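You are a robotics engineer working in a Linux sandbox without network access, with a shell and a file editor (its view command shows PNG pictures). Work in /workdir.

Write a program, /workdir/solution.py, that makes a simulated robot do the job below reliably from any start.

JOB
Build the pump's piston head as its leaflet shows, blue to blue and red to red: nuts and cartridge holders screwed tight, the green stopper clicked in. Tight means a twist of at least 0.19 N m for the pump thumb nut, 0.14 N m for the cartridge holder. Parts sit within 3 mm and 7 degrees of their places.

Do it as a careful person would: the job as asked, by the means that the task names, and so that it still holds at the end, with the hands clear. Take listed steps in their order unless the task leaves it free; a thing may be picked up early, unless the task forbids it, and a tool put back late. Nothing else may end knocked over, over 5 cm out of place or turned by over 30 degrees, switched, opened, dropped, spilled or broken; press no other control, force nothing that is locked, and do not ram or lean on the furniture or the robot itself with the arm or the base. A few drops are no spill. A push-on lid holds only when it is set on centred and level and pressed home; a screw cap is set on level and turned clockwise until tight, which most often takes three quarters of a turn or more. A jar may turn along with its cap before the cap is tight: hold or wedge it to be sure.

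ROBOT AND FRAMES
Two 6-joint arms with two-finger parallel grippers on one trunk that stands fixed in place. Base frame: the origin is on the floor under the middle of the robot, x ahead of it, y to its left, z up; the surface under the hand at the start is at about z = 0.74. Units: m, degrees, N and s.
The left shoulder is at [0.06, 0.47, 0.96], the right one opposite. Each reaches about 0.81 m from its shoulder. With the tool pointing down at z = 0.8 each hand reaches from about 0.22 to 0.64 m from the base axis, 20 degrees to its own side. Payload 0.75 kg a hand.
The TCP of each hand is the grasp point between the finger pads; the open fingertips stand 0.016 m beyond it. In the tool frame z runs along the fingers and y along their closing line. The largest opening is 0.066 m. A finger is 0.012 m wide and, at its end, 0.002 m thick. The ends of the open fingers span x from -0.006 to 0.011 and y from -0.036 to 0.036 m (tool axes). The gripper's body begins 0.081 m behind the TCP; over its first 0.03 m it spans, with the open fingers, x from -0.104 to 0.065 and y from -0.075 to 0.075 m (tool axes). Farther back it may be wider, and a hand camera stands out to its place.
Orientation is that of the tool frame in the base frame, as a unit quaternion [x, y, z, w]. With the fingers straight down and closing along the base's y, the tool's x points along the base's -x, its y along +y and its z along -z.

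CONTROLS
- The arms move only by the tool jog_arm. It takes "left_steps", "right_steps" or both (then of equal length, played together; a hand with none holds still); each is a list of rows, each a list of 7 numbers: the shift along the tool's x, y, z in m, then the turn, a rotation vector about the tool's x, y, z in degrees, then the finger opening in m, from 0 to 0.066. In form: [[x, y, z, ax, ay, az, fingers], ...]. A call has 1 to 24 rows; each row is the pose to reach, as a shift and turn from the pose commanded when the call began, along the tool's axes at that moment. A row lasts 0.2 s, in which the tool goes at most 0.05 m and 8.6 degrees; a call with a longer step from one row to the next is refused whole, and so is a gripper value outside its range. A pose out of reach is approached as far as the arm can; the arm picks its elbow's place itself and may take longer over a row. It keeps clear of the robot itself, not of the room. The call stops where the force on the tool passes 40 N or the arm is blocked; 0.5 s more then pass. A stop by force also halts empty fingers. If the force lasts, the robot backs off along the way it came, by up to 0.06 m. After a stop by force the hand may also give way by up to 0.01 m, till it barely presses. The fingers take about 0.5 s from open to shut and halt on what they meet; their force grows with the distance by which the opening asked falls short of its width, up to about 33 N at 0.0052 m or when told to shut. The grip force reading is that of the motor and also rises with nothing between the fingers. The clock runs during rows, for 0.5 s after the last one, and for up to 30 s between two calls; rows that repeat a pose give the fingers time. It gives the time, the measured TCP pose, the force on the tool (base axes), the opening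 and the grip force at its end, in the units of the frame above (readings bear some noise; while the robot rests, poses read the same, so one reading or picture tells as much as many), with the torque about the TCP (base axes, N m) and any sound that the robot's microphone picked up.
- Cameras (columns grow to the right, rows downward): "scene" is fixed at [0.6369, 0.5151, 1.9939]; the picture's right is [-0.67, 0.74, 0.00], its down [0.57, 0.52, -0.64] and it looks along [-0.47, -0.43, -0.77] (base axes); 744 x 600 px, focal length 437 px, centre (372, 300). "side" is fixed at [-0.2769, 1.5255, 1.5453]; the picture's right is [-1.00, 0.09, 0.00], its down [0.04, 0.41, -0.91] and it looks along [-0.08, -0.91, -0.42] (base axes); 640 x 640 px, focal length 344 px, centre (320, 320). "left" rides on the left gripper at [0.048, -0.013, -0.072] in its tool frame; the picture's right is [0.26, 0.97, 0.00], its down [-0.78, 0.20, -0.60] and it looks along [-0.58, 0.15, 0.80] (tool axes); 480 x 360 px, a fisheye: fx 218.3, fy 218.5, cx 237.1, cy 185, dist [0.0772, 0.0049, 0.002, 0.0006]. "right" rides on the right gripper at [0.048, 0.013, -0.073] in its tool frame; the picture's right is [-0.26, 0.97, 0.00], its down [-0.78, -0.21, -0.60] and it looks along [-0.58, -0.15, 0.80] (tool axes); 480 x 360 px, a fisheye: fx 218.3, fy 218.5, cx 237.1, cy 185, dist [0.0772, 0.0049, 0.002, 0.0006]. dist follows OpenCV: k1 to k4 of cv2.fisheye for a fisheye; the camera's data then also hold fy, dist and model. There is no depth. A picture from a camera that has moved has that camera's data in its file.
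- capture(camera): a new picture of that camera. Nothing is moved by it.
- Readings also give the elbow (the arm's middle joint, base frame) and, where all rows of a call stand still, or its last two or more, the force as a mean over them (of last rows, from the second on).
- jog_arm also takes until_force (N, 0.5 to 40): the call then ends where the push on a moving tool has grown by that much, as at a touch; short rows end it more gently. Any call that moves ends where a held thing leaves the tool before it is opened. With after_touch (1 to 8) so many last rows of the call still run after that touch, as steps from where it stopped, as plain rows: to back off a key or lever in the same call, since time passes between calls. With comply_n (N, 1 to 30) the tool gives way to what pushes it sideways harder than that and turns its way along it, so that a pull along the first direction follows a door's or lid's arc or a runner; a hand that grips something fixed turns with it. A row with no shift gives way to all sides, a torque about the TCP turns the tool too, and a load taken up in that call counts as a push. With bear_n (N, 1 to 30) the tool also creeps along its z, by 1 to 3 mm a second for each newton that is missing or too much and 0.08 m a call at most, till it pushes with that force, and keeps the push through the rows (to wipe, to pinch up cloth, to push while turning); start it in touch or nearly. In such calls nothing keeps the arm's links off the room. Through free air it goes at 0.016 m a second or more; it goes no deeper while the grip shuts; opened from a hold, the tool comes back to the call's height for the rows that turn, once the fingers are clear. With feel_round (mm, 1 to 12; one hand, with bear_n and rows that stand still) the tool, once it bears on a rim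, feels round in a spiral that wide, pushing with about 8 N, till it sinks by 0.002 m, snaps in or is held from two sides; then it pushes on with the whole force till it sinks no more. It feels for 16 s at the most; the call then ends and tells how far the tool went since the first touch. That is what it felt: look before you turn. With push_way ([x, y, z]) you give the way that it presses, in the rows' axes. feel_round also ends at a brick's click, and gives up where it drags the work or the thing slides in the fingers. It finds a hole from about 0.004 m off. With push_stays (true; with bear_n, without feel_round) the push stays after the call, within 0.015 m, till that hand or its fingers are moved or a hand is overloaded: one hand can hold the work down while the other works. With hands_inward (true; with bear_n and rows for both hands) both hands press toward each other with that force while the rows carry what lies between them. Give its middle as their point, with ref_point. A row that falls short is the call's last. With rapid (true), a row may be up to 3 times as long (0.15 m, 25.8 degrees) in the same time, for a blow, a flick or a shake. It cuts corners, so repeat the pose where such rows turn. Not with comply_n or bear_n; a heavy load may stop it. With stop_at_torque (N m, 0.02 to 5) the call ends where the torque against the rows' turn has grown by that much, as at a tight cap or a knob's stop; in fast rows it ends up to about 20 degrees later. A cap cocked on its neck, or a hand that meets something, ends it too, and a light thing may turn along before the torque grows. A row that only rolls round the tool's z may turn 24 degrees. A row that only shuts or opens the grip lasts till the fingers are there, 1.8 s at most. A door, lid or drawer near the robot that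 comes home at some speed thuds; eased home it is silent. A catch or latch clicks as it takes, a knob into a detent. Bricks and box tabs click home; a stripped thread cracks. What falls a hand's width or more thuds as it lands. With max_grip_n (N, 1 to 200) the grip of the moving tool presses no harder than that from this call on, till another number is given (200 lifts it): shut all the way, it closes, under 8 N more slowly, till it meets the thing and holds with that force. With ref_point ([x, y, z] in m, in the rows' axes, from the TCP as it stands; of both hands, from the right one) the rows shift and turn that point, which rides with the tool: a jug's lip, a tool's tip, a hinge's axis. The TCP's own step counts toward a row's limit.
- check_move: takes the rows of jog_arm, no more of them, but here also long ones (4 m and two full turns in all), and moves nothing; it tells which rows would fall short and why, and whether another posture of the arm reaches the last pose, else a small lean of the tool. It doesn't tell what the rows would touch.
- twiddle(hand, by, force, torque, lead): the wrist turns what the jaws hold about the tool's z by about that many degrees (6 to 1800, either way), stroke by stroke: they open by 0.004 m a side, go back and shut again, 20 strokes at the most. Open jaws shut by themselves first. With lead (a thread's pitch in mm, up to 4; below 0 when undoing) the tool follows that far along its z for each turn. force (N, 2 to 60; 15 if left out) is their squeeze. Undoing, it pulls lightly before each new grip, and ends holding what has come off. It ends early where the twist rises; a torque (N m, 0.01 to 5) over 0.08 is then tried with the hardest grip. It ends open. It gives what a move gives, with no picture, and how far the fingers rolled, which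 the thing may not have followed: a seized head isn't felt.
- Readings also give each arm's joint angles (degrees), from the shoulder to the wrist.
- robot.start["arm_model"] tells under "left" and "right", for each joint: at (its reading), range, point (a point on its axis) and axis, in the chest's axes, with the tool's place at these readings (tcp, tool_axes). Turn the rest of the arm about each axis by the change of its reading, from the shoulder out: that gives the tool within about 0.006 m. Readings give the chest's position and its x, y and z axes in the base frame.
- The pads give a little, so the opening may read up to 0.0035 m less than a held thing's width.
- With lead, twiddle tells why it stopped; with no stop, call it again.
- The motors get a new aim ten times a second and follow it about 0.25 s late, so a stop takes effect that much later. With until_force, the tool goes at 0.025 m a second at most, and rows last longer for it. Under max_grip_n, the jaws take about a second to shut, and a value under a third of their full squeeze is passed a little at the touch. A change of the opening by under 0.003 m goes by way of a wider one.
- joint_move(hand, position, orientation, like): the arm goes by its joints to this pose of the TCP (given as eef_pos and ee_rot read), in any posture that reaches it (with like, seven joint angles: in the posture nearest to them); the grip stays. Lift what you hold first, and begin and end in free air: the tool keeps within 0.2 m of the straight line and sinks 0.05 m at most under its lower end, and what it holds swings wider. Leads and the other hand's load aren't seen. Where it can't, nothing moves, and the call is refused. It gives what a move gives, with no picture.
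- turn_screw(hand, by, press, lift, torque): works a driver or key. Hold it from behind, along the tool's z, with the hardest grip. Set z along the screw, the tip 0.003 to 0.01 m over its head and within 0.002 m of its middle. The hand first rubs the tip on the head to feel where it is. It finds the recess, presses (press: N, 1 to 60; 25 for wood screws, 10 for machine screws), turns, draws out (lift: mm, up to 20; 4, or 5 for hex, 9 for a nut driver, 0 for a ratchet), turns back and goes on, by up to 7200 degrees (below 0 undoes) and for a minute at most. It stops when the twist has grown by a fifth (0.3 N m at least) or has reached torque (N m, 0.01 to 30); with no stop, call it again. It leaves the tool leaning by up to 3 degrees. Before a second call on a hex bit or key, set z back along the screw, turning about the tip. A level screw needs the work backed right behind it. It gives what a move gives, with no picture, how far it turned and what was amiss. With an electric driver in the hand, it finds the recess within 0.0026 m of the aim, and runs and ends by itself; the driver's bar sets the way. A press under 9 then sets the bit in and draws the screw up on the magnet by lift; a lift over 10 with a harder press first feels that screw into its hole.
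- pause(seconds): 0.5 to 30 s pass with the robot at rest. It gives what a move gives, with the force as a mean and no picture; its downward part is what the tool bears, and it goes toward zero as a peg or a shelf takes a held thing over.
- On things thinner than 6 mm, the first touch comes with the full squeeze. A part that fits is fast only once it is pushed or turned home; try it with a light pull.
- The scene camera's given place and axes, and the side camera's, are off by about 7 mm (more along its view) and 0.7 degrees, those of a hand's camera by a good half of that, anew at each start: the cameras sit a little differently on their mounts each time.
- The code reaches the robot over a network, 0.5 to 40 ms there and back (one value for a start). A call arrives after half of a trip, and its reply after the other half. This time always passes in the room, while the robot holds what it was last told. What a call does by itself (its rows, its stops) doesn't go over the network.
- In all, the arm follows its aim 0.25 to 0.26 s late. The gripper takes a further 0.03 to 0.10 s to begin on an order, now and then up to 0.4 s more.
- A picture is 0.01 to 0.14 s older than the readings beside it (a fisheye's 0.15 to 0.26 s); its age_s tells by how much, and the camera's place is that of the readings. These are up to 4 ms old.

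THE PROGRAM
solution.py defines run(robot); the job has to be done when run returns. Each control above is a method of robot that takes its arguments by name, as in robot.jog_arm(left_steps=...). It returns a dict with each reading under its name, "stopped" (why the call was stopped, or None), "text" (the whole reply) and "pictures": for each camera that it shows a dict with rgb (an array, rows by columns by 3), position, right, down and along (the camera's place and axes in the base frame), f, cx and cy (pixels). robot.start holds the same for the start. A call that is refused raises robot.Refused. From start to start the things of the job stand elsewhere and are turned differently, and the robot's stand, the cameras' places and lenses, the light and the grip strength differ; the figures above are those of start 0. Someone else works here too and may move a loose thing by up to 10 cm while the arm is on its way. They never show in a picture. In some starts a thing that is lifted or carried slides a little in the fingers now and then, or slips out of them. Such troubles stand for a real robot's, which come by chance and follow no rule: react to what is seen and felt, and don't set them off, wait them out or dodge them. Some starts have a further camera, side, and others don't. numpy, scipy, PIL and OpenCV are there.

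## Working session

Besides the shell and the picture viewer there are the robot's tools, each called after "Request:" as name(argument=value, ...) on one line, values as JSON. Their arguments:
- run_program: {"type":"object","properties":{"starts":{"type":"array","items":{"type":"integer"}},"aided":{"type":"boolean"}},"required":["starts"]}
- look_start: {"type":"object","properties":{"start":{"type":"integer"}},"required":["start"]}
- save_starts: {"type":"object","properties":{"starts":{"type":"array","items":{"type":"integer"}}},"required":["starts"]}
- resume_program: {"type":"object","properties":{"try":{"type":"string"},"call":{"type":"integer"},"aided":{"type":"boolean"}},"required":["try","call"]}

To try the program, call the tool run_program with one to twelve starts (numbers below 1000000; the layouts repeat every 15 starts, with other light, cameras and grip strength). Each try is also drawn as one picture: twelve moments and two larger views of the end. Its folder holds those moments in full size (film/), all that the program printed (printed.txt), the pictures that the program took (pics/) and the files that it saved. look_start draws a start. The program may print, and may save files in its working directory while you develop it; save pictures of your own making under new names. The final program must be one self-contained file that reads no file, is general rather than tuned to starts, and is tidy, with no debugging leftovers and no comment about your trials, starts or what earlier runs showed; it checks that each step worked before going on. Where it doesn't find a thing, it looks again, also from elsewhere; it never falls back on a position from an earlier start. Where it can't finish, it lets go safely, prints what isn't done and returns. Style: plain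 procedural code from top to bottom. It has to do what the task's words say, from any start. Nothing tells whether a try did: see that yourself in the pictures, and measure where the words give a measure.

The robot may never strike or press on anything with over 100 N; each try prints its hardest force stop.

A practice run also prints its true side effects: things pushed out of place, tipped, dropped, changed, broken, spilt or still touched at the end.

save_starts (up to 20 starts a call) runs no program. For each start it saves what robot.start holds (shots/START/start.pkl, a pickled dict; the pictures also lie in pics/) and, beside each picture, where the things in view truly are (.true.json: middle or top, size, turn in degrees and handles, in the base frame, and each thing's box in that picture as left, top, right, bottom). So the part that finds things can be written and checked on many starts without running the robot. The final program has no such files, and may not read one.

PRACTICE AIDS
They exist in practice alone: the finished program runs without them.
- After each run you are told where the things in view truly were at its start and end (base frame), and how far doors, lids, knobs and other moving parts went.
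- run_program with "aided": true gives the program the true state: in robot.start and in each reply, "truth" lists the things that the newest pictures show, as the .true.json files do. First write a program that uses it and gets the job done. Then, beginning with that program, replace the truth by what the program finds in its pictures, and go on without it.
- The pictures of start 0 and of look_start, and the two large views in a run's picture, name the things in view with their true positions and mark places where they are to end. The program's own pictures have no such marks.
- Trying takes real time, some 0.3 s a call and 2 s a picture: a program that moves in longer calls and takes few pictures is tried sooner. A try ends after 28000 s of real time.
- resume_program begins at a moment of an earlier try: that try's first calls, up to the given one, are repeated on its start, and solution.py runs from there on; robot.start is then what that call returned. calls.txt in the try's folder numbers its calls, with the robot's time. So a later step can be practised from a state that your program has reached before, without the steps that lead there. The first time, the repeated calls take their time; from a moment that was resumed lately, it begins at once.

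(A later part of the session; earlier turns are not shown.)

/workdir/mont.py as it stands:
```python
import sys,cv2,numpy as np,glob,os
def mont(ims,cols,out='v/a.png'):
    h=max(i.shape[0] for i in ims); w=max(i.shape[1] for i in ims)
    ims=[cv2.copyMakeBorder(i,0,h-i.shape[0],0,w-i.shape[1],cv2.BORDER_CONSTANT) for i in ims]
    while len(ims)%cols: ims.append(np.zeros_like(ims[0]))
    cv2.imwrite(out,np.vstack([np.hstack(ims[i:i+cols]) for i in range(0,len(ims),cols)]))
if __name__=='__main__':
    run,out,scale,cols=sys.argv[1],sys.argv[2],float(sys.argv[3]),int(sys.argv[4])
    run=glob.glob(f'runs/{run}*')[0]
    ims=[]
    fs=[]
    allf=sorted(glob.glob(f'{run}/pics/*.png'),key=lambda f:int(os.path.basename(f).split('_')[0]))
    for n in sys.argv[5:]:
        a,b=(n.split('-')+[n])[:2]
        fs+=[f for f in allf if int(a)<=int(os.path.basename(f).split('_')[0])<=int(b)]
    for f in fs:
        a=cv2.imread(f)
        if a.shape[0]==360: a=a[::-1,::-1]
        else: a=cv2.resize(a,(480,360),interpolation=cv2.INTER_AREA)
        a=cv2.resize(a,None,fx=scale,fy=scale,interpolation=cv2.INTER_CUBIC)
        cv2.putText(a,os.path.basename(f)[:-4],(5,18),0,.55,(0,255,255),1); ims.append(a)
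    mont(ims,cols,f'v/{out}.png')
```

```bash
cd /workdir; cat src/22_kit.py src/45_looking.py src/50_finding.py; cat hooks.py lg.sh
```

```text
# ---------------------------------------------------------------- the kit

# The tray's frame stands on its floor under the middle of the drive block; y points to the blue side.
TRAY_FLOOR, TABLE_TOP = 0.746, 0.740
TRAY_LOW, TRAY_HIGH = np.array([-210, -349.5]) * MM, np.array([108.7, 349.5]) * MM
TRAY_COLOUR = (0.44, 0.58, 0.52)
STANDS = [(-80.6, -49.3, 234.4, 315.6, 0, 17.5), (-78.5, -51.3, -243.3, -166.3, 0, 11.2),
          (-75.2, -54.4, -300.1, -279.4, 0, 9.1)]
FIXTURES = shape(filling=STANDS + [(-52, 52, -92, 92, 0, 130)])
TRAY = shape(
    boxes=STANDS, outline=[(-210, 108.7, -349.5, 349.5, -6, 2.4)],
    filling=[(-210, 108.7, -349.5, 349.5, -6, 0), (-210, -205, -349.5, 349.5, -6, 2.4),
             (104, 108.7, -349.5, 349.5, -6, 2.4), (-210, 108.7, -349.5, -345, -6, 2.4),
             (-210, 108.7, 345, 349.5, -6, 2.4)],
    rings=[((-64.9, -229.8, 11.2), 6.2, 2), ((-64.9, -179.8, 11.2), 6.2, 2), ((-64.8, -289.7, 9.1), 3.1, 2)],
    lines=[((-189, -60, 0.3), (-189, 60, 0.3))] + [((-206, y, 0.3), (-189, y, 0.3)) for y in (-60, 60)])
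DRIVE = shape(boxes=[(-25.1, 25.1, -78, 78, 12, 49.4)], outline=[(-51.3, 51.3, -91.8, 91.8, 0, 15)],
              filling=[(-52, 52, -92, 92, 0, 13)], lathes=[(0, y, [(2.85, 49.4), (2.85, 124), (1, 127)]) for y in (-63, 63)],
              rings=mirrored(((0, 25, 49.4), 7.9, 2), ((-41.1, 25, 15), 7.8, 2)))
LABEL = shape(filling=[(-210, -185, -65, 65, 0, 20)])
TABLE = shape(filling=[(-2000, 2000, -2000, 2000, -200, -6)])
PISTON_STANDS = np.array([(-65, 250), (-65, 300)]) * MM
LEAFLET = shape(filling=[(0, 20, -210, 210, -10, 297)],
                lines=[((0, -210, z), (0, 210, z)) for z in (0, 297)] + [((0, y, 0), (0, y, 297)) for y in (-210, 210)])
TRUNK = SimpleNamespace(T=np.eye(4), shape=shape(filling=[(-200, 186, -650, 650, 700, 840)]))

PISTON = turned([(7.9, 0), (7.9, 25.5), (4, 25.5), (4, 66), (2.5, 68)], [(7.9, 0), (7.9, 25.5), (3.2, 67.5)])
NUT = turned([(8, 0), (8, 4.9), (12.7, 4.9), (12.7, 16.7)], [(12.7, 4.9), (12.7, 16.7), (3, 16.7)])
CARTRIDGE = turned([(5.9, 0), (5.9, 27.5), (3, 27.5), (3, 31.5)], [(5.7, 0.7), (5.9, 27.5), (3, 31.5)])
HOLDER = turned([(12.9, 0), (12.9, 37.1)], [(12.9, 0.4), (12.9, 37.1), (11.6, 38), (1.7, 37.9)])
STOPPER = turned([(2.8, 0), (3.3, 7.4), (4.7, 7.4), (4.7, 38), (7.3, 38), (7.3, 58.4)],
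                 [(2.8, 0), (4.7, 7.4), (7.3, 38), (7.3, 58.4), (5.8, 59.7)])
HOUSING = shape(boxes=[(-25.1, 25.1, -78, 78, 0, 29.7)],
                rings=mirrored(((0, 25, 29.7), 4.1, 2), ((0, 63, 29.7), 3.1, 2)))
HEAD = shape(boxes=[(-25.1, 25.1, -78, 78, 0, 33.5)], lathes=[(0, y, [(8, 33.5), (8, 41.5)]) for y in (-25, 25)],
             rings=[((0, 0, 33.5), 2.9, 2)] + mirrored(((0, 63, 33.5), 2.9, 2), ((0, 25, 41.2), 5.8, 2),
                                                      ((-18.5, 25, 33.5), 3.9, 2), ((-25.1, 25, 17.6), 6.3, 0)))


# Colours as ranges of hue in degrees, saturation and value, with the table's grey as white.
BRASS, ORANGE = ((31, 62), (0.33, 1), (0.4, 2)), ((13, 31), (0.38, 1), (0.5, 2))
TAN, TEAL = ((27, 52), (0.18, 0.55), (0.5, 2)), ((176, 198), (0.36, 1), (0.25, 2))
BLUE, RED = ((208, 240), (0.33, 1), (0.2, 2)), ((-14, 13), (0.3, 1), (0.2, 2))
GREEN, BLACK = ((110, 140), (0.36, 1), (0.2, 2)), ((175, 480), (0, 0.3), (0, 0.6))
WHITE, STEEL = ((0, 360), (0, 0.18), (1.02, 3)), ((0, 360), (0, 0.18), (0.52, 3))


def kind(form, size, colour, face, grip, seats, levels, holes=(), lead=0, tight=0):
    """A kind of part, from millimetres.

    size: width, height and, of a block, length; face: the height at which its colour shows best;
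    grip: height and width where the fingertips hold it; seats: y of its places on the drive block;
    levels: the height of its foot where it meets its guide, where it may be let go and when it is home;
    holes: y of the dark holes by which a pale part is told from the table;
    lead: the pitch of its thread; tight: the twist in N m at which that is tight.
    """
    width, height, long = np.array([*size, 0][:3]) * MM
    entry_z, release_z, seat_z = np.array(levels) * MM
    return SimpleNamespace(shape=form, radius=width / 2, height=height, long=long, colour=colour, face=face * MM,
                           grip_height=grip[0] * MM, grip_width=grip[1] * MM, seats=np.array(seats) * MM,
                           seat_z=seat_z, entry=entry_z - seat_z, release=release_z - seat_z,
                           holes=np.array(holes) * MM, lead=lead * MM, tight=tight)


# In the leaflet's order.
KINDS = {
    "piston": kind(PISTON, (16, 68), STEEL, 25, (50, 8), (25, -25), (49.4, 28, 28)),
    "guide bush": kind(collar(12, 12), (24, 12), BRASS, 12, (6, 24), (25, -25), (96, 78, 53.7)),
    "wash seal": kind(collar(10, 9), (20, 9), BLACK, 9, (4.5, 20), (25, -25), (96, 80, 65.7)),
    "wash housing": kind(HOUSING, (50, 30, 156), WHITE, 30, (15, 50), (0,), (127, 49.4, 49.4),
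                         holes=(-63, -25, 25, 63)),
    "piston seal": kind(collar(10, 9), (20, 9), ORANGE, 9, (4.5, 20), (25, -25), (96, 85, 79.4)),
    "pump head": kind(HEAD, (50, 42, 156), TAN, 33, (18, 50), (0,), (127, 80, 80)),
    "thumb nut": kind(NUT, (26, 17), TEAL, 15, (9, 26), (63, -63), (127, 119.7, 114), lead=1, tight=0.19),
    "inlet cartridge": kind(CARTRIDGE, (12, 32), BLUE, 12, (21, 12), (25,), (122, 104, 104)),
    "outlet cartridge": kind(CARTRIDGE, (12, 32), RED, 12, (21, 12), (-25,), (122, 104, 104)),
    "cartridge holder": kind(HOLDER, (26, 38), STEEL, 38, (24, 26), (25, -25), (136, 118.3, 114),
                             holes=(0,), lead=1.5, tight=0.14),
    "stopper": kind(STOPPER, (15, 60), GREEN, 49, (48, 15), (0,), (114, 106, 106)),
}


def seat_pose(name, y):
    return cell.drive.T @ pose((0, y, KINDS[name].seat_z))


def plan_grid(low, high, pitch):
    """Places (x, y) of a map with x down its rows."""
    return np.dstack(np.meshgrid(*(np.arange(a, b, pitch) for a, b in zip(low, high)), indexing="ij"))


def on_tray(places):
    return ((places > TRAY_LOW) & (places < TRAY_HIGH)).all(-1)


def stand_heights(places):
    """The height of the stand at or close to each place; zero where there is none."""
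    return np.max([top * MM * (np.abs(places / MM - ((x0 + x1) / 2, (y0 + y1) / 2))
                               < ((x1 - x0) / 2 + 5, (y1 - y0) / 2 + 15)).all(-1) for x0, x1, y0, y1, _, top in STANDS], 0)


def floor_points(places, height=0.0):
    """Points at this height over the tray's floor or the table, for places (x, y) in the tray's frame."""
    levels = height + np.where(on_tray(places), 0, TABLE_TOP - TRAY_FLOOR)
    return carried(cell.tray.T, np.concatenate([places, levels[..., None]], -1))

# ---------------------------------------------------------------- looking

# One finger in the tool's frame, in millimetres, with y counted from its pad: sharp edges and two hulls.
FINGER_EDGES = np.array([[(6.65, 0.08, 15.76), (-1.41, 0, 15.58)], [(-1.41, 0, 15.58), (-22.96, 5.94, -44.49)],
                         [(7.98, 1.83, 16.96), (15.18, 16.98, -18.49)], [(2.11, 1.89, -2.36), (-15.93, 6.86, -52.57)],
                         [(2.11, 1.89, -2.36), (10.35, 6.14, -43.96)]])
FINGER_HULLS = [np.array([(7, 0, 16), (-2, 0, 16), (8.5, 2.5, 16), (-2, 2.5, 16), (18.5, 5.5, -38), (18.5, 26, -38),
                          (-25, 6, -48), (-25, 26, -40)]),
                np.array([(x, y, z) for y in (6, 26.5) for x, z in
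                          ((18, -37), (25.5, -45), (27, -51), (24, -57), (19, -82), (-20, -82), (-26, -50))])]


def drawn_mount(hand):
    """The camera's pose in the tool's frame by the drawing."""
    side = SIDE[hand]
    axes = np.array([(0.256 * side, 0.9666, 0), (-0.7754, 0.2053 * side, -0.5972), (-0.5772, 0.153 * side, 0.8021)])
    return pose((0.0483, -0.0122 * side, -0.0729), Rotation.from_matrix(axes.T).as_matrix())


def fit_mount(arm, pictures):
    """Finds how the camera sits on the hand from pictures of its wide open fingers."""
    lines = [(edge + (0, WIDEST / 2 / MM, 0)) * (1, side, 1) for edge in FINGER_EDGES for side in (-1, 1)]
    fingers = SimpleNamespace(T=np.eye(4), shape=shape(lines=lines))
    arm.mount = drawn_mount(arm.hand)
    views = [develop(picture, arm.mount) for picture in pictures]
    for reach in (28, 8, 3, 3):
        for view in views:
            view.C = arm.mount
        sets = [(view, *visible_edges(view, [fingers], [], 5)[:2]) for view in views]
        step = register(sets, arm.mount[:3, 3], step_between(drawn_mount(arm.hand), arm.mount), spread(3, 0.3), reach)[0]
        arm.mount = moved(arm.mount, -step)


def hand_view(arm, picture):
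    """A view of a hand's picture with the fingers masked, placed where the arm is taken to be."""
    view = develop(picture, arm.mount)
    fingers = np.zeros(view.clear.shape, np.uint8)
    for hull, side in itertools.product(FINGER_HULLS, (-1, 1)):
        corners = (hull * MM + (0, arm.opening / 2, 0)) * (1, side, 1)
        points = np.vstack([(corners[:, None] * share + corners * (1 - share)).reshape(-1, 3) for share in (0.25, 0.5)])
        cv2.fillConvexPoly(fingers, cv2.convexHull(project(view, points).round().astype(np.int32)), 1)
    view.clear *= 1 - cv2.dilate(fingers, np.ones((5, 5), np.uint8))
    tool = tool_pose(arm)
    view.arm, view.q, view.C = arm, arm.q, tool @ arm.mount
    view.spread = spread_at(pose_doubt(arm) + spread(0.35, 0.15), view.C[:3, 3] - tool[:3, 3])
    return view


def locate(view):
    """Fits a view to the tray and the pump's blocks. A good fit becomes a fix for its arm."""
    arm, prior, doubt = view.arm, view.C, view.spread
    reaches = (40, 16, 8, 3)[np.searchsorted((-2.5, -1.2), -np.sqrt(doubt[3:, 3:].trace()) / DEG):]
    landmarks = [cell.tray] + [part for part in cell.parts if part.fitted and len(part.shape.boxes)]
    fit_camera(view, landmarks, without(cell.parts, *landmarks), 2 * doubt, reaches)
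    view.located = view.match > 0.45 and view.support > 25
    if not view.located:
        view.C, view.spread = prior, doubt
        return
    tool = view.C @ inverse(arm.mount)
    arm.fixes.append(SimpleNamespace(q=view.q, error=step_between(chain(arm, view.q)[0], tool),
                                     spread=spread_at(view.spread, tool[:3, 3] - view.C[:3, 3]) + spread(0.15, 0.08)))
    weigh_fixes(arm)


def balance(view):
    """Sets view.tint (hue, saturation and value, with the table's grey as white) and view.dots (dark spots)."""
    places = plan_grid((-0.24, -0.5), (0.11, 0.5), 0.01)
    pixels = project(view, floor_points(places))
    expected = np.where(on_tray(places)[..., None], TRAY_COLOUR, 1)
    ratios = (sample(view.image, pixels) / expected)[sample(view.clear, pixels) > 0.99]
    white = np.median(ratios, axis=0) if len(ratios) else view.image.mean((0, 1))
    view.tint = cv2.cvtColor((view.image / white).astype(np.float32), cv2.COLOR_RGB2HSV)
    filled = cv2.morphologyEx(view.tint[..., 2], cv2.MORPH_CLOSE, cv2.getStructuringElement(cv2.MORPH_ELLIPSE, (13, 13)))
    view.dots = cv2.dilate(1 - view.tint[..., 2] / (filled + 0.01), np.ones((3, 3)))


def look(arm):
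    """Takes a picture with a hand's camera and locates it."""
    view = hand_view(arm, cell.robot.capture(camera=arm.hand)["pictures"][arm.hand])
    if arm.load:
        arm.load.T = tool_pose(arm) @ arm.hold
    locate(view)
    balance(view)
    return view

# ---------------------------------------------------------------- finding things

def find_tray(views):
    """The tray's pose, roughly, from where the views show green on the table; None if they show too little."""
    pitch = 5 * MM
    places = plan_grid((0.1, -0.7), (0.95, 0.7), pitch)
    points = np.dstack([places, np.full(places.shape[:2], TRAY_FLOOR)])
    green, seen = 0, 0.5
    for view in views:
        pixels = project(view, points)
        colours, clear = sample(view.image, pixels), sample(view.clear, pixels)
        table = colours[(clear > 0.99) & (places[..., 0] > 0.28) & (np.abs(places[..., 1]) < 0.55)]
        r, g, b = np.moveaxis(colours / np.percentile(table, 80, axis=0), -1, 0)
        green, seen = green + clear * (((g > 1.14 * r) & (g > 0.97 * b)) - 0.3), seen + clear
    best, found = 0.15, None
    for yaw in np.arange(-30, 31) * DEG:
        local = plan_grid((-0.4, -0.4), (0.401, 0.401), pitch) @ rot_z(yaw)[:2, :2]
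        inside = ((local > TRAY_LOW) & (local < TRAY_HIGH)).all(-1)
        score = cv2.filter2D(green / seen, -1, inside / inside.sum(), borderType=cv2.BORDER_CONSTANT)
        if score.max() > best:
            best, found = score.max(), pose(points.reshape(-1, 3)[score.argmax()], rot_z(yaw))
    return found


def find_leaflet(views):
    """Fits the leaflet, which leans back behind the tray."""
    views = nearest_views(views, carried(cell.tray.T, (0.18, 0, 0.05)), 8)
    guesses = [cell.tray.T @ pose((0.16, y, -2 * MM), rot_y(28 * DEG)) for y in np.linspace(-0.2, 0.2, 9)]
    return max((fit_body(views, LEAFLET, guess, spread((20, 25, 1), (0.1, 1, 4)), [cell.drive], (24, 8, 3))
                for guess in guesses), key=lambda body: body.match)


def nearest_views(views, point, count=6):
    showing = [view for view in views if sample(view.clear, project(view, point)[None, None])[0, 0] > 0.99]
    return sorted(showing, key=lambda view: length(view.C[:3, 3] - point))[:count]


def coloured(view, colour):
    """1 where a view shows this colour, else 0."""
    (hue, saturation, value), (hues, saturations, values) = np.moveaxis(view.tint, -1, 0), colour
    return view.clear * (((hue - hues[0]) % 360 <= hues[1] - hues[0]) & (value >= values[0]) & (value < values[1])
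                         & (saturation >= saturations[0]) & (saturation < saturations[1]))


def colour_share(views, points, colour, blockers=()):
    """The share of these points' images that have the colour; a half if none is in sight."""
    hits, seen = 0.05, 0.1
    for view in views:
        pixels = project(view, points)[None]
        free = ~hidden(view.C[:3, 3], points, blockers)
        hits, seen = hits + sample(coloured(view, colour), pixels)[0] @ free, seen + sample(view.clear, pixels)[0] @ free
    return hits / seen


def inner_points(kind):
    """Points inside a part, which show its colour from all sides."""
    return np.array([(0.6 * kind.radius * np.cos(a), 0.6 * max(kind.radius, kind.long / 2) * np.sin(a), z)
                     for a in np.arange(8) * np.pi / 4 for z in kind.face * np.array([0.8, 1])])


def likely_places(views, kind, places, lying):
    """A map of how much each place looks like this kind of part, and the part's likely heading there."""
    points = floor_points(places, kind.radius + stand_heights(places) if lying else kind.face)
    colour, dots, total = 0, 0, 1e-3
    for view in views:
        pixels, ray = project(view, points), view.C[:3, 3] - points
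        weight = sample(view.clear, pixels) * (0.2 * ray[..., 2] / (ray ** 2).sum(-1)) ** 3
        colour, total = colour + weight * sample(coloured(view, kind.colour), pixels), total + weight
        dots = dots + weight * sample(view.dots, pixels)
    pitch = places[1, 0, 0] - places[0, 0, 0]
    half = np.array([kind.radius, (kind.height if lying else kind.long) / 2])
    size = (int(length(half) / pitch) + 7) * pitch
    yaws = np.arange(0, 180, 5 if kind.long else 15 if lying else 180) * DEG
    scores = []
    for yaw in yaws:
        local = plan_grid((-size, -size), (size + pitch / 2, size + pitch / 2), pitch) @ rot_z(yaw)[:2, :2]
        beyond = (np.abs(local) - half).max(-1) if half[1] else length(local) - kind.radius
        face, around = beyond < -MM, (beyond > 3 * MM) & (beyond < 9 * MM)
        contrast = 1 - cv2.filter2D(colour / total, -1, around / around.sum())
        if len(kind.holes) and not lying:
            holes = sum(length(local - (0, y)) < 2.1 * MM for y in kind.holes)
            contrast = 0.3 * contrast + np.clip(
                3 * cv2.filter2D(dots / total, -1, holes / holes.sum() - 1.5 * face / face.sum()), 0, 0.7)
        scores.append(contrast * cv2.filter2D(colour / total, -1, face / face.sum()))
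    return np.max(scores, 0), yaws[np.argmax(scores, 0)]


def resting_poses(kind, place, yaw, lying):
    """The ways in which a part may rest at a place, each with its spread."""
    level = pose(floor_points(place), cell.tray.T[:3, :3] @ rot_z(yaw))
    if lying:
        return [(level @ pose((rise + kind.radius) * UP, rot_x(side * np.pi / 2)) @ pose(-kind.height / 2 * UP),
                 spread((5, 5, 1.5), (3, 3, 8))) for side in (-1, 1) for rise in {0, stand_heights(place)}]
    if kind.long:
        return [(level @ pose(axes=rot_z(turn)), spread((3, 3, 1), (0.7, 0.7, 3))) for turn in (0, np.pi)]
    poses = [(level, spread((2.5, 2.5, 0.3), 0.2))]
    beyond = np.r_[place - TRAY_HIGH, TRAY_LOW - place]
    if abs(beyond.max()) < kind.radius + 5 * MM and kind.height < 2 * kind.radius:
        outward = rot_z(beyond.argmax() * np.pi / 2)
        poses += [(level @ pose((kind.height / 2 + 3 * MM) * UP, outward @ rot_y(lean * DEG)) @ pose(-kind.height / 2 * UP),
                   spread(2.5, 8)) for lean in (-12, 18, 38)]
    return poses


def fit_part(views, name, prior, covariance, blockers, reaches=(8, 3, 3)):
    """A part fitted to views. Its quality tells how well edges and colour agree with them."""
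    kind = KINDS[name]
    part = fit_body(views, kind.shape, prior, covariance, blockers, reaches)
    part.name, part.kind, part.fitted = name, kind, False
    part.colouring = colour_share(views, carried(part.T, inner_points(kind)), kind.colour, blockers)
    part.quality = part.match * (0.6 + 0.4 * part.colouring)
    return part


def fit_seated(views, name, seat, highest, blockers):
    """A part fitted on its guide, anywhere from its seat up to this height over it."""
    doubt = spread((0.3, 0.3, 1.5), 0.4 if KINDS[name].long else 1)
    return max((fit_part(views, name, shifted(seat, height * UP), doubt, blockers, (4, 3, 3))
                for height in np.arange(0, max(highest, 0) + 4 * MM, 3 * MM)), key=lambda fit: fit.quality)


def dot_share(views, T):
    """How well the pump head's blue and red dots show where they would with the head at T."""
    return np.mean([colour_share(views, carried(T, np.array([(-18.5, y, 33.5)]) * MM), colour)
                    for y, colour in ((25, BLUE), (-25, RED))])


def detect(views, name, lying=False):
    """The places where the views may show a part of this kind that is not yet known, best first."""
    kind, pitch = KINDS[name], 2 * MM
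    places = plan_grid((-0.26, -0.58), (0.3, 0.58), pitch)
    score, yaws = likely_places(views, kind, places, lying)
    known, stout = [cell.leaflet, cell.tray] + cell.parts, kind.radius > 9 * MM
    middles = floor_points(places, (8 * MM if stout else 12 * MM) + lying * stand_heights(places))
    taken = gaps(np.dstack([middles, np.full(score.shape, stout * 5 * MM)]), known) < 0
    behind = within(cell.leaflet.T, floor_points(places))
    score[taken | ((behind[..., 0] > 0) & (np.abs(behind[..., 1]) < 0.21))] = 0
    candidates = [(place, 0, 0.6) for place in PISTON_STANDS if name == "piston" and not lying]
    while len(candidates) < 5 and score.max() > 0.12:
        best = np.unravel_index(score.argmax(), score.shape)
        candidates.append((places[best], yaws[best], score[best]))
        score[length(places - places[best]) < max(2 * kind.radius, lying * kind.height / 2)] = 0
    found = []
    for place, yaw, likeness in candidates:
        near = nearest_views(views, floor_points(place, kind.face))
        fits = [fit_part(near, name, *each, known) for each in resting_poses(kind, place, yaw, lying)]
        part = max(fits, key=lambda fit: fit.quality * (1.15 if tilt(fit.T) < DEG else 1)
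                   + (dot_share(near, fit.T) if name == "pump head" else 0))
        part.score = part.match * np.sqrt(part.colouring * likeness)
        found.append(part)
    return sorted(found, key=lambda part: -part.score)


def missing(name):
    """How many parts of this kind are not accounted for."""
    return len(KINDS[name].seats) - sum(part.name == name for part in cell.parts)


def take_stock(views):
    """Lists the loose parts that the views show: standing before lying ones, large and plain ones first."""
    cell.parts = [part for part in cell.parts if part.fitted]
    names = sorted(KINDS, key=lambda name: (not KINDS[name].long, KINDS[name].colour[1][0] == 0, -KINDS[name].height))
    label = SimpleNamespace(T=cell.tray.T, shape=LABEL)
    for lying, name in itertools.product((False, True), names):
        kind = KINDS[name]
        if not missing(name) or (lying and kind.long):
            continue
        for part in detect(views, name, lying):
            others = cell.parts + [label] * (lying and kind.colour == STEEL)
            apart = gaps(np.r_[carried(part.T, kind.height / 2 * UP), 0], others) > 4 * MM
            if missing(name) and apart and part.score > (0.45 if kind.long else 0.33):
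                cell.parts.append(part)
# dev-only hooks
def wrap(name):
    def deco(f):
        old = globals()[name]; globals()[name] = lambda *a, **k: f(old, *a, **k)
    return deco
LAST = SimpleNamespace(view=None, fits=[])
def keep(tag, part):
    v = LAST.view; snap(v, tag + '_' + part.name.split()[-1])
    with open('views.pkl', 'ab') as f:
        pickle.dump(dict(tag=tag, nv=NV[0], n=v.n, hand=v.arm.hand, C=v.C, q=v.q, opening=v.arm.opening, mount=v.arm.mount, name=part.name, T=part.T, prior=LAST.prior, tray=cell.tray.T, spread=v.spread, C0=v.C0, spread0=v.spread0,
                         parts=[(p.name, p.T, p.fitted) for p in without(cell.parts, part)]), f)
    return 'v%d cam %.2f/%d' % (NV[0], v.match, v.support) + ' fits ' + ' '.join('%.2f/%.2f' % (f.match, f.quality) for f in LAST.fits)
@wrap('locate')
def _(old, v):
    v.C0, v.spread0 = v.C, v.spread; old(v)
    if not v.located: log('   unlocated', v.match, v.support)
@wrap('look')
def _(old, arm):
    v = LAST.view = old(arm); v.n = cell.robot.n; LAST.fits = []; return v
@wrap('fit_part')
def _(old, views, name, prior, *a):
    f = old(views, name, prior, *a)
    if not LAST.fits: LAST.prior = prior
    LAST.fits.append(f); return f
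@wrap('take_stock')
def _(old, views):
    m = old(views); log('STOCK missing', [k for k in KINDS if missing(k)], '; '.join('%s %.2f %s' % (p.name, p.score, ptray(p.T).round().astype(int)) for p in cell.parts if not p.fitted))
    pickle.dump(dict(tray=cell.tray.T, leaflet=cell.leaflet.T, views=[(v.n, v.arm.hand, v.C, v.q, v.arm.mount) for v in views], parts=[(p.name, p.T, p.fitted) for p in cell.parts]), open('stock_%d.pkl' % cell.robot.n, 'wb')); return m
@wrap('see_part')
def _(old, arm, part, *a):
    T = part.T
    try: return old(arm, part, *a)
    finally: log('  see', keep('see', part), 'moved', mmdeg(step_between(T, part.T)))
@wrap('see_hold')
def _(old, arm):
    s = old(arm); log('  hold', keep('hold', arm.load), 'moved', mmdeg(s), 'camjump', mmdeg(step_between(LAST.view.C0 @ inverse(arm.mount) @ arm.hold, arm.load.T))[:3], 'at', ptray(arm.load.T)); return s
@wrap('see_seated')
def _(old, arm, part, seat):
    try: return old(arm, part, seat)
    finally: log('  SEATED', part.name, keep('seat', part), mmdeg(step_between(seat, part.T)))
def st(arm, tag, frame=None, goal=None):
    r = cell.reply; T = tool_pose(arm); tq = np.array(r[arm.hand + '_ft_torque'])
    F = T @ (frame if frame is not None else arm.hold if arm.load else pose(TIP))
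    log('   ' + tag, ptray(F) if goal is None else mmdeg(step_between(goal, F)), 'F', np.array(r[arm.hand + '_contact_force']), 'w %.1f' % (arm.opening / MM))
@wrap('steer')
def _(old, arm, frame, goal, press=0.):
    old(arm, frame, goal, press); st(arm, 'press' if press else 'steer', frame, None if press else goal)
    if press > 5.5 * MM and arm.load.name == 'stopper': snap(hand_view(arm, cell.robot.capture(camera=arm.hand)['pictures'][arm.hand]), 'touch', [])
@wrap('sink')
def _(old, arm, depth, *a):
    old(arm, depth, *a); st(arm, 'sink %.0f' % (depth / MM))
@wrap('glide')
def _(old, arm, goal, *a, **k):
    old(arm, goal, *a, **k); st(arm, 'glide', pose(TIP), goal @ pose(TIP))
@wrap('take')
def _(old, plan):
    G = plan.part.T @ plan.grip
    log('TAKE', plan.part.name, plan.arm.hand, 'cost', plan.cost, 'direct', plan.direct, 'from', ptray(plan.part.T), 'lean %.0f' % (np.arctan2(-plan.grip[2, 0], -plan.grip[2, 2]) / DEG), 'cant %.0f' % (plan.grip[2, 1] / DEG), 'q', (posture(plan.arm, G) / DEG).round(), 'to', ptray(plan.target)[:2].round())
    try: old(plan)
    finally: st(plan.arm, 'gripped %.0f N' % cell.reply[plan.arm.hand + '_grasp_force'], pose(TIP), plan.part.T @ plan.grip @ pose(TIP))
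@wrap('work_in')
def _(old, arm, entry, depth):
    n = cell.robot.n; r = old(arm, entry, depth); log('  WORKED', arm.load.name, 'calls', cell.robot.n - n, 'reached', r / MM, 'of', depth / MM, 'q', (arm.q / DEG).round()); return r
@wrap('plan_strokes')
def _(old, part, seat):
    p = old(part, seat); log('STROKES', p.arm.hand, p.lean / DEG, p.azimuths[[0, -1]] / DEG); return p
@wrap('stroke')
def _(old, plan, centre, pace, twist):
    r = old(plan, centre, pace, twist); arm = plan.arm; T = tool_pose(arm); F = np.array(cell.reply[arm.hand + '_contact_force']); tz = cell.reply[arm.hand + '_ft_torque'][2]
    log('   stroke', 'slow' if pace < 5 * DEG else 'quick', twist, r, 'tw', tz + np.cross(T[:3, 3] - centre, F)[2], 'off', (carried(T, TIP) - centre) / MM, 'turned %.0f' % (wrapped(plan.azimuths[0] - heading(T[:3, 1]) + np.pi / 2) / DEG), 'F', F, 'w %.1f' % (arm.opening / MM)); return r
@wrap('regrip')
def _(old, plan, centre):
    old(plan, centre); log('    regrip', (carried(tool_pose(plan.arm), TIP) - centre) / MM, np.array(cell.reply[plan.arm.hand + '_contact_force']))
@wrap('refit_drive')
def _(old, views): old(views); log('DRIVE', intray(cell.drive.T))
@wrap('guess_aim')
def _(old, arm): old(arm); st(arm, 'guess', pose(TIP))
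@wrap('fit_seated')
def _(old, views, *a):
    f = old(views, *a)
    if len(views) != 1: log('  GUIDE', f.name, len(views), f.match, f.quality, ptray(f.T))
    return f
@wrap('fit')
def _(old, name, y):
    cell.step = (name, y); save_state(); log('FIT', name, y); return old(name, y)
@wrap('wake')
def _(old, robot): old(Spy(robot))
_print = print
def print(*a): log('PRINT', *a); _print(*a)
RESUME = None
@wrap('run')
def _(old, robot):
    global wake, meet_tray, survey, fit
    t0 = time.time()
    try:
        if RESUME:
            load_state(robot, *RESUME); s0, f0, step = survey, fit, cell.step; order = [(n, y) for n, k in KINDS.items() for y in k.seats]
            wake = lambda r: None; meet_tray = lambda: None; survey = lambda *a: s0(*a) if a else None
            fit = lambda n, y: f0(n, y) if order.index(step) <= order.index((n, y)) < order.index(step) + STEPS else None
        old(robot)
    except Exception: log(traceback.format_exc()); _print('CRASH', traceback.format_exc()[-300:])
    log('END real', time.time() - t0, 'cpu', time.process_time())
STEPS = 99
# lg.sh run t0 t1 [width]
awk -v a=$2 -v b=$3 '$1+0>=a && $1+0<=b' runs/$1/log.txt | grep -v "stops so far\|STATE" | sed 's/  */ /g; s/\[ /[/g; s/camjump \[[^]]*\] //; s/\(\.[0-9]\)[0-9]\([] ]\)/\1\2/g' | cut -c1-${4:-140}
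```

```bash
cd /workdir; grep -n "FIT\|PRINT" runs/022_start62/log.txt | cut -c1-110 | head -30; grep -n -B6 -m3 "PRINT" runs/022_start62/log.txt | sed 's/  */ /g' | cut -c1-200
```

```text
3:  43.2 FIT piston 0.03
21:  81.1 FIT piston -0.03
38: 104.4 FIT guide bush 0.03
54: 126.4 FIT guide bush -0.03
59: 134.3 PRINT Looking again, as the left hand doesn't hold the guide bush.
67: 198.3 PRINT Looking again, as the left hand doesn't hold the guide bush.
75: 262.5 PRINT Looking again, as the left hand doesn't hold the guide bush.
93: 339.4 FIT wash seal 0.03
98: 346.4 PRINT Looking again, as the left hand doesn't hold the wash seal.
106: 409.4 PRINT Looking again, as the left hand doesn't hold the wash seal.
127: 490.8 FIT wash seal -0.03
133: 499.5 PRINT Looking again, as the left hand doesn't hold the wash seal.
141: 563.1 PRINT Looking again, as the left hand doesn't hold the wash seal.
149: 626.5 PRINT Looking again, as the left hand doesn't hold the wash seal.
167: 704.3 FIT wash housing 0.00
209: 759.7 FIT piston seal 0.03
214: 766.8 PRINT Looking again, as the left hand doesn't hold the piston seal.
223: 830.9 PRINT Looking again, as the left hand doesn't hold the piston seal.
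235: 946.6 PRINT Looking again, as the left hand doesn't hold the piston seal.
247:1060.1 PRINT Looking again, as the left hand doesn't hold the piston seal.
258:1174.1 PRINT Looking again, as the left hand doesn't hold the piston seal.
270:1290.6 PRINT Looking again, as the left hand doesn't hold the piston seal.
282:1407.7 PRINT Looking again, as the left hand doesn't hold the piston seal.
293:1524.7 PRINT Gave up, as the left hand doesn't hold the piston seal. Not done: piston seal, piston seal, p
53- 126.4 STATE 100
54- 126.4 FIT guide bush -0.03
55- 126.4 TAKE guide bush left cost 2.39 direct True from [-241.87 139.33 -6.33 0.01 -0. ] lean 20 cant 0 q [ -54. 23. 128. 42. 30. -111.] to [ 0. -25.]
56- 131.4 see v13 cam 0.75/136 fits 0.75/0.57 0.75/0.57 moved [-2.99 1.52 1.78 -0.07 0.11 -0.24]
57- 133.0 glide [ 0.13 -0.58 -0.34 -0.04 -0.04 0.12] F [ 1. -0.8 3.8] w 38.1
58- 134.3 gripped 24 N [ 0.1 -1.26 1.67 -0.02 -0.13 -0.22] F [ 1.2 -2.1 6. ] w 0.0
59: 134.3 PRINT Looking again, as the left hand doesn't hold the guide bush.
--
61- 178.0 GUIDE guide bush 6 0.31 0.19 [ -0.35 -25.03 73.24 -0.62 0.08]
62- 178.0 STOCK missing [] pump head 0.73 [ 27 -272 0 0 0]; wash housing 0.86 [ 23 236 0 -1 0]; stopper 0.58 [ -21 -150 0 0 0]; inlet cartridge 0.66 [ -56 -397 -6 0 0]; outlet cartridge 0.62 [ -81 -32
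63- 178.0 TAKE guide bush left cost 2.40 direct True from [-236.35 140.08 -6.37 0.01 -0. ] lean 20 cant 0 q [ -53. 24. 127. 42. 30. -110.] to [ 0. -25.]
64- 195.3 see v14 cam 0.73/133 fits 0.71/0.43 0.71/0.43 moved [-2.74 1.5 1.75 -0.03 0.09 -0.21]
65- 197.0 glide [-0.19 -1.43 -0.06 -0.12 0.22 -0.2 ] F [ 0.6 -1.3 3.6] w 38.1
66- 198.3 gripped 25 N [ 0.73 -2.21 1.85 -0.36 -0.16 -0.3 ] F [ 0.3 -1.4 6.5] w 0.0
67: 198.3 PRINT Looking again, as the left hand doesn't hold the guide bush.
--
69- 242.3 GUIDE guide bush 6 0.29 0.18 [ -0.21 -24.86 74.11 -0.39 -0. ]
70- 242.3 STOCK missing [] pump head 0.74 [ 27 -272 0 0 0]; wash housing 0.88 [ 23 236 0 -1 0]; stopper 0.58 [ -21 -150 0 0 0]; inlet cartridge 0.68 [ -56 -397 -6 0 0]; outlet cartridge 0.66 [ -81 -32
71- 242.3 TAKE guide bush left cost 2.43 direct True from [-228.77 138.98 -6.44 0.02 -0.01] lean 20 cant 0 q [ -51. 23. 129. 45. 25. -102.] to [ 0. -25.]
72- 259.5 see v15 cam 0.79/157 fits 0.68/0.68 0.68/0.68 moved [-2.31 2.33 1.67 -0.27 -0.07 -0.27]
73- 261.2 glide [ 0.28 -1.12 -0.46 -0.12 -0.16 -0.15] F [ 1.8 -1.1 4.2] w 38.4
74- 262.5 gripped 11 N [ 0.36 -2.02 1.96 -0.16 -0.34 -0.45] F [ 0.5 2.7 14.3] w 17.1
75: 262.5 PRINT Looking again, as the left hand doesn't hold the guide bush.
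```

```bash
cd /workdir; grep -A3 "TAKE" runs/022_start62/log.txt | sed 's/  */ /g; s/\[ /[/g' | grep -v "^--" | cut -c1-135 | sed -n 9,100p | grep -v glide; cat sn.py; python3 sn.py 022_start62 3 1 f 13-18
```

```text
 104.4 TAKE guide bush left cost 1.84 direct True from [-154.11 277.8 -0.12 -0. -0.02] lean 15 cant 0 q [-9. 21. 128. -30. 24. 78.] to 
 108.8 see v9 cam 0.62/264 fits 0.74/0.74 0.74/0.74 moved [-0.98 0.4 0.01 0.01 -0.09 0. ]
 111.6 steer [0.23 0.5 -0.18 -0.07 -0.31 0.13] F [-3.2 0.6 3.6] w 37.8
 126.4 TAKE guide bush left cost 2.39 direct True from [-241.87 139.33 -6.33 0.01 -0. ] lean 20 cant 0 q [-54. 23. 128. 42. 30. -111.] 
 131.4 see v13 cam 0.75/136 fits 0.75/0.57 0.75/0.57 moved [-2.99 1.52 1.78 -0.07 0.11 -0.24]
 134.3 gripped 24 N [0.1 -1.26 1.67 -0.02 -0.13 -0.22] F [1.2 -2.1 6. ] w 0.0
 178.0 TAKE guide bush left cost 2.40 direct True from [-236.35 140.08 -6.37 0.01 -0. ] lean 20 cant 0 q [-53. 24. 127. 42. 30. -110.] 
 195.3 see v14 cam 0.73/133 fits 0.71/0.43 0.71/0.43 moved [-2.74 1.5 1.75 -0.03 0.09 -0.21]
 198.3 gripped 25 N [0.73 -2.21 1.85 -0.36 -0.16 -0.3 ] F [0.3 -1.4 6.5] w 0.0
 242.3 TAKE guide bush left cost 2.43 direct True from [-228.77 138.98 -6.44 0.02 -0.01] lean 20 cant 0 q [-51. 23. 129. 45. 25. -102.]
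 259.5 see v15 cam 0.79/157 fits 0.68/0.68 0.68/0.68 moved [-2.31 2.33 1.67 -0.27 -0.07 -0.27]
 262.5 gripped 11 N [0.36 -2.02 1.96 -0.16 -0.34 -0.45] F [0.5 2.7 14.3] w 17.1
 306.4 TAKE guide bush left cost 2.42 direct True from [-221.44 135.51 -6.24 0.01 -0.01] lean 20 cant 0 q [-49. 23. 129. 47. 21. -93.] 
 323.0 see v16 cam 0.71/206 fits 0.64/0.64 0.64/0.64 moved [-2.17 2.74 1.11 -0.22 -0.07 -0.16]
 325.9 gripped 32 N [-0.77 -0.25 0.12 0.15 0.18 -0.21] F [0.5 1.1 4.8] w 21.3
 339.4 TAKE wash seal left cost 2.38 direct True from [84.77 245.86 0.18 0. -0. ] lean 15 cant 0 q [-12. 52. 65. 1. 48. -3.] to [-0. 25
 343.5 see v20 cam 0.91/101 fits 0.63/0.63 0.63/0.63 moved [-1.32 -0.8 -0.1 -0.06 -0.04 -0.01]
 346.4 gripped 24 N [-0.58 -0.13 0.57 -0.2 0.19 0.36] F [3.1 -0.4 6.9] w 0.0
 390.5 TAKE wash seal left cost 2.32 direct True from [86.43 244.84 0.25 -0. 0. ] lean 15 cant 0 q [-12. 53. 64. 1. 48. -3.] to [-0. 25
 406.5 see v21 cam 0.94/106 fits 0.67/0.67 0.67/0.67 moved [-1.47 -0.7 0.52 -0.13 -0.16 -0.06]
 409.4 gripped 25 N [-0.52 0.34 -0. -0.21 0.33 0.17] F [2.6 -0.6 7.1] w 0.0
 453.4 TAKE wash seal left cost 2.43 direct True from [86.52 242.17 0.14 -0.01 0. ] lean 15 cant 0 q [-13. 53. 64. 1. 48. -3.] to [-0. 
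 470.6 see v22 cam 0.94/104 fits 0.65/0.65 0.65/0.65 moved [-1.2 -0.9 0.13 -0.09 -0.11 -0.03]
 473.3 steer [-0.85 -0.5 -1.43 -0.1 0.07 -0.21] F [0.5 -0.4 1.9] w 33.6
 490.8 TAKE wash seal left cost 3.58 direct True from [-223.73 188.59 -6.01 -0.01 0. ] lean 20 cant 0 q [-44. 20. 136. 54. 20. -105.] t
 495.5 see v27 cam 0.78/156 fits 0.71/0.71 0.71/0.71 moved [-1.65 1.38 0.51 0.03 -0.13 -0.04]
 498.2 steer [0.71 -0.14 0.2 0.03 0.13 0.04] F [-2.6 3.6 3.9] w 33.6
 543.9 TAKE wash seal left cost 4.08 direct True from [-220.23 186.81 -6.05 -0.01 0. ] lean 20 cant 0 q [-42. 20. 137. 59. 16. -99.] to
 560.1 see v28 cam 0.78/155 fits 0.70/0.70 0.70/0.70 moved [-1.33 1.63 0.49 -0.04 -0.13 -0.06]
 563.1 gripped 25 N [0.35 -1.89 2.11 -0.12 -0.29 -0.29] F [-0.7 -1.8 10.3] w 0.0
 607.3 TAKE wash seal left cost 4.15 direct True from [-220.8 188.83 -6.12 -0.01 0. ] lean 20 cant 0 q [-42. 19. 138. 60. 15. -99.] to 
 623.5 see v29 cam 0.79/160 fits 0.72/0.71 0.71/0.71 moved [-1.54 1.39 0.48 -0.04 -0.13 -0.05]
 626.5 gripped 25 N [1.04 -1.13 2.16 -0.19 -0.16 -0.12] F [-5.6 -1.8 13.7] w 0.0
 670.8 TAKE wash seal left cost 4.11 direct True from [-219.89 185.83 -6.06 -0.01 0. ] lean 20 cant 0 q [-42. 20. 137. 59. 16. -98.] to
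 687.8 see v30 cam 0.75/148 fits 0.70/0.69 0.69/0.69 moved [-1.22 1.43 0.29 0. -0.07 -0.03]
 690.5 steer [0.4 -0.5 -0.89 0.41 -0.02 -0.16] F [-3.5 3.2 1.9] w 33.6
 704.3 TAKE wash housing left cost 2.90 direct True from [22.92 235.7 -0.01 -0.74 -0.13] lean 30 cant 0 q [-3. 49. 74. -35. 60. 106.] t
 708.2 see v34 cam 0.77/315 fits 0.88/0.88 0.88/0.88 moved [-0.88 1.09 -0. -0.41 0.1 0.17]
 710.9 steer [0.38 1.09 -1.39 -0.06 0. -0.13] F [-11.2 0.8 2.8] w 66.0
 759.7 TAKE piston seal left cost 2.78 direct True from [-246.71 -91.99 -6.34 -0.01 -0. ] lean 15 cant 0 q [-62. 42. 88. 1. 35. -3.] to
 763.8 see v40 cam 0.71/202 fits 0.77/0.77 0.77/0.77 moved [-3.04 -0.71 1.59 0. 0.3 0.11]
 766.8 gripped 25 N [1.03 -0.3 0.14 0.06 -0.03 0.03] F [-0.6 3. 1.2] w 0.0
 813.0 TAKE piston seal left cost 2.84 direct True from [-243. -99.04 -6.39 -0. 0.01] lean 15 cant 0 q [-62. 43. 86. 1. 36. -3.] to [-0
 827.9 see v41 cam 0.73/200 fits 0.72/0.72 0.73/0.73 moved [-2.5 -1.25 1.35 -0.03 0.2 0.08]
 829.6 TEXT 609 jog_arm heard: thud
 926.2 TAKE piston seal left cost 3.42 direct True from [-242.42 264.24 -6.19 -0. -0. ] lean 15 cant 0 q [-12. 18. 139. -35. 27. 119.] 
 942.7 see v42 cam 0.90/158 fits 0.78/0.77 0.79/0.78 moved [-0.6 -1. -0.15 -0.04 -0. -0. ]
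 945.3 steer [0.96 -0.4 0.07 0.11 0.07 -0.32] F [-3.2 0.7 3.9] w 33.9
1041.8 TAKE piston seal left cost 3.39 direct True from [-241.92 261.94 -6.17 -0. -0. ] lean 15 cant 0 q [-35. 18. 139. 36. 26. -117.] 
1056.0 see v43 cam 0.80/72 fits 0.75/0.75 0.75/0.75 moved [-1.33 0.13 -0.22 0.04 -0.04 0.02]
1058.6 steer [0.83 -0.17 -0.32 0.22 0.15 -0.11] F [-1.8 0.8 3.9] w 33.6
1154.8 TAKE piston seal left cost 3.22 direct True from [-238.69 260.53 -6.03 0. 0.01] lean 15 cant 0 q [-34. 17. 140. 39. 23. -110.] t
1171.1 see v44 cam 0.80/85 fits 0.70/0.70 0.70/0.70 moved [0.92 1.43 0.31 -0.02 -0.03 -0.03]
1174.1 gripped 25 N [0.78 0.88 0.71 0.05 0.01 -0.08] F [0.2 -3.2 6.3] w 0.0
1270.4 TAKE piston seal left cost 3.24 direct True from [-234.7 260.13 -6.06 0.01 0. ] lean 15 cant 0 q [-34. 17. 140. 39. 23. -109.] t
1286.6 see v45 cam 0.72/73 fits 0.76/0.76 0.76/0.76 moved [1.54 1.87 0.57 0.01 -0.02 -0.04]
1289.3 steer [0.1 0.44 -0.36 -0.06 0.36 -0.3 ] F [-4.2 1.5 3.8] w 33.6
1388.0 TAKE piston seal left cost 3.40 direct True from [-228.43 260.8 -6.02 0.02 0.01] lean 15 cant 0 q [-31. 16. 142. 44. 17. -93.] t
1403.6 see v46 cam 0.76/122 fits 0.68/0.68 0.68/0.67 moved [1.26 2.61 0.88 0.06 0.02 0.01]
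1406.3 steer [-0.53 -0.39 -0.76 -0.01 0.08 0.6 ] F [-3.7 2. 2.7] w 33.6
1505.8 TAKE piston seal left cost 3.52 direct True from [-223.04 260.74 -5.92 0.01 0.02] lean 10 cant 0 q [-25. 16. 140. 16. 15. -41.] 
1521.5 see v47 cam 0.76/187 fits 0.70/0.70 0.70/0.70 moved [1.28 1.44 0.51 -0.05 -0.02 -0.01]
1524.7 gripped 24 N [0.47 0.59 0.53 0.09 0.13 0.08] F [0.1 0.6 3.4] w 0.0
import sys,glob,cv2,os
from mont import mont
run=glob.glob(f'runs/{sys.argv[1]}')[0]; cols=int(sys.argv[2]); sc=float(sys.argv[3]); crop=sys.argv[4]=='c'
fs=sorted(glob.glob(run+'/v*.jpg')); ims=[]
for n in sys.argv[5:]:
    if n[0].isdigit():
        a,b=(n.split('-')+[n])[:2]; sel=[f for f in fs if int(a)<=int(os.path.basename(f)[1:4])<=int(b)]
    else: sel=[f for f in fs if n in os.path.basename(f)]
    for f in sel:
        a=cv2.imread(f)
        if crop: a=a[220:660,240:720]
        a=cv2.resize(a,None,fx=sc,fy=sc,interpolation=cv2.INTER_AREA if sc<1 else cv2.INTER_CUBIC); cv2.putText(a,os.path.basename(f)[1:-4],(4,16),0,.5,(0,255,255),1); ims.append(a)
mont(ims,cols)
```

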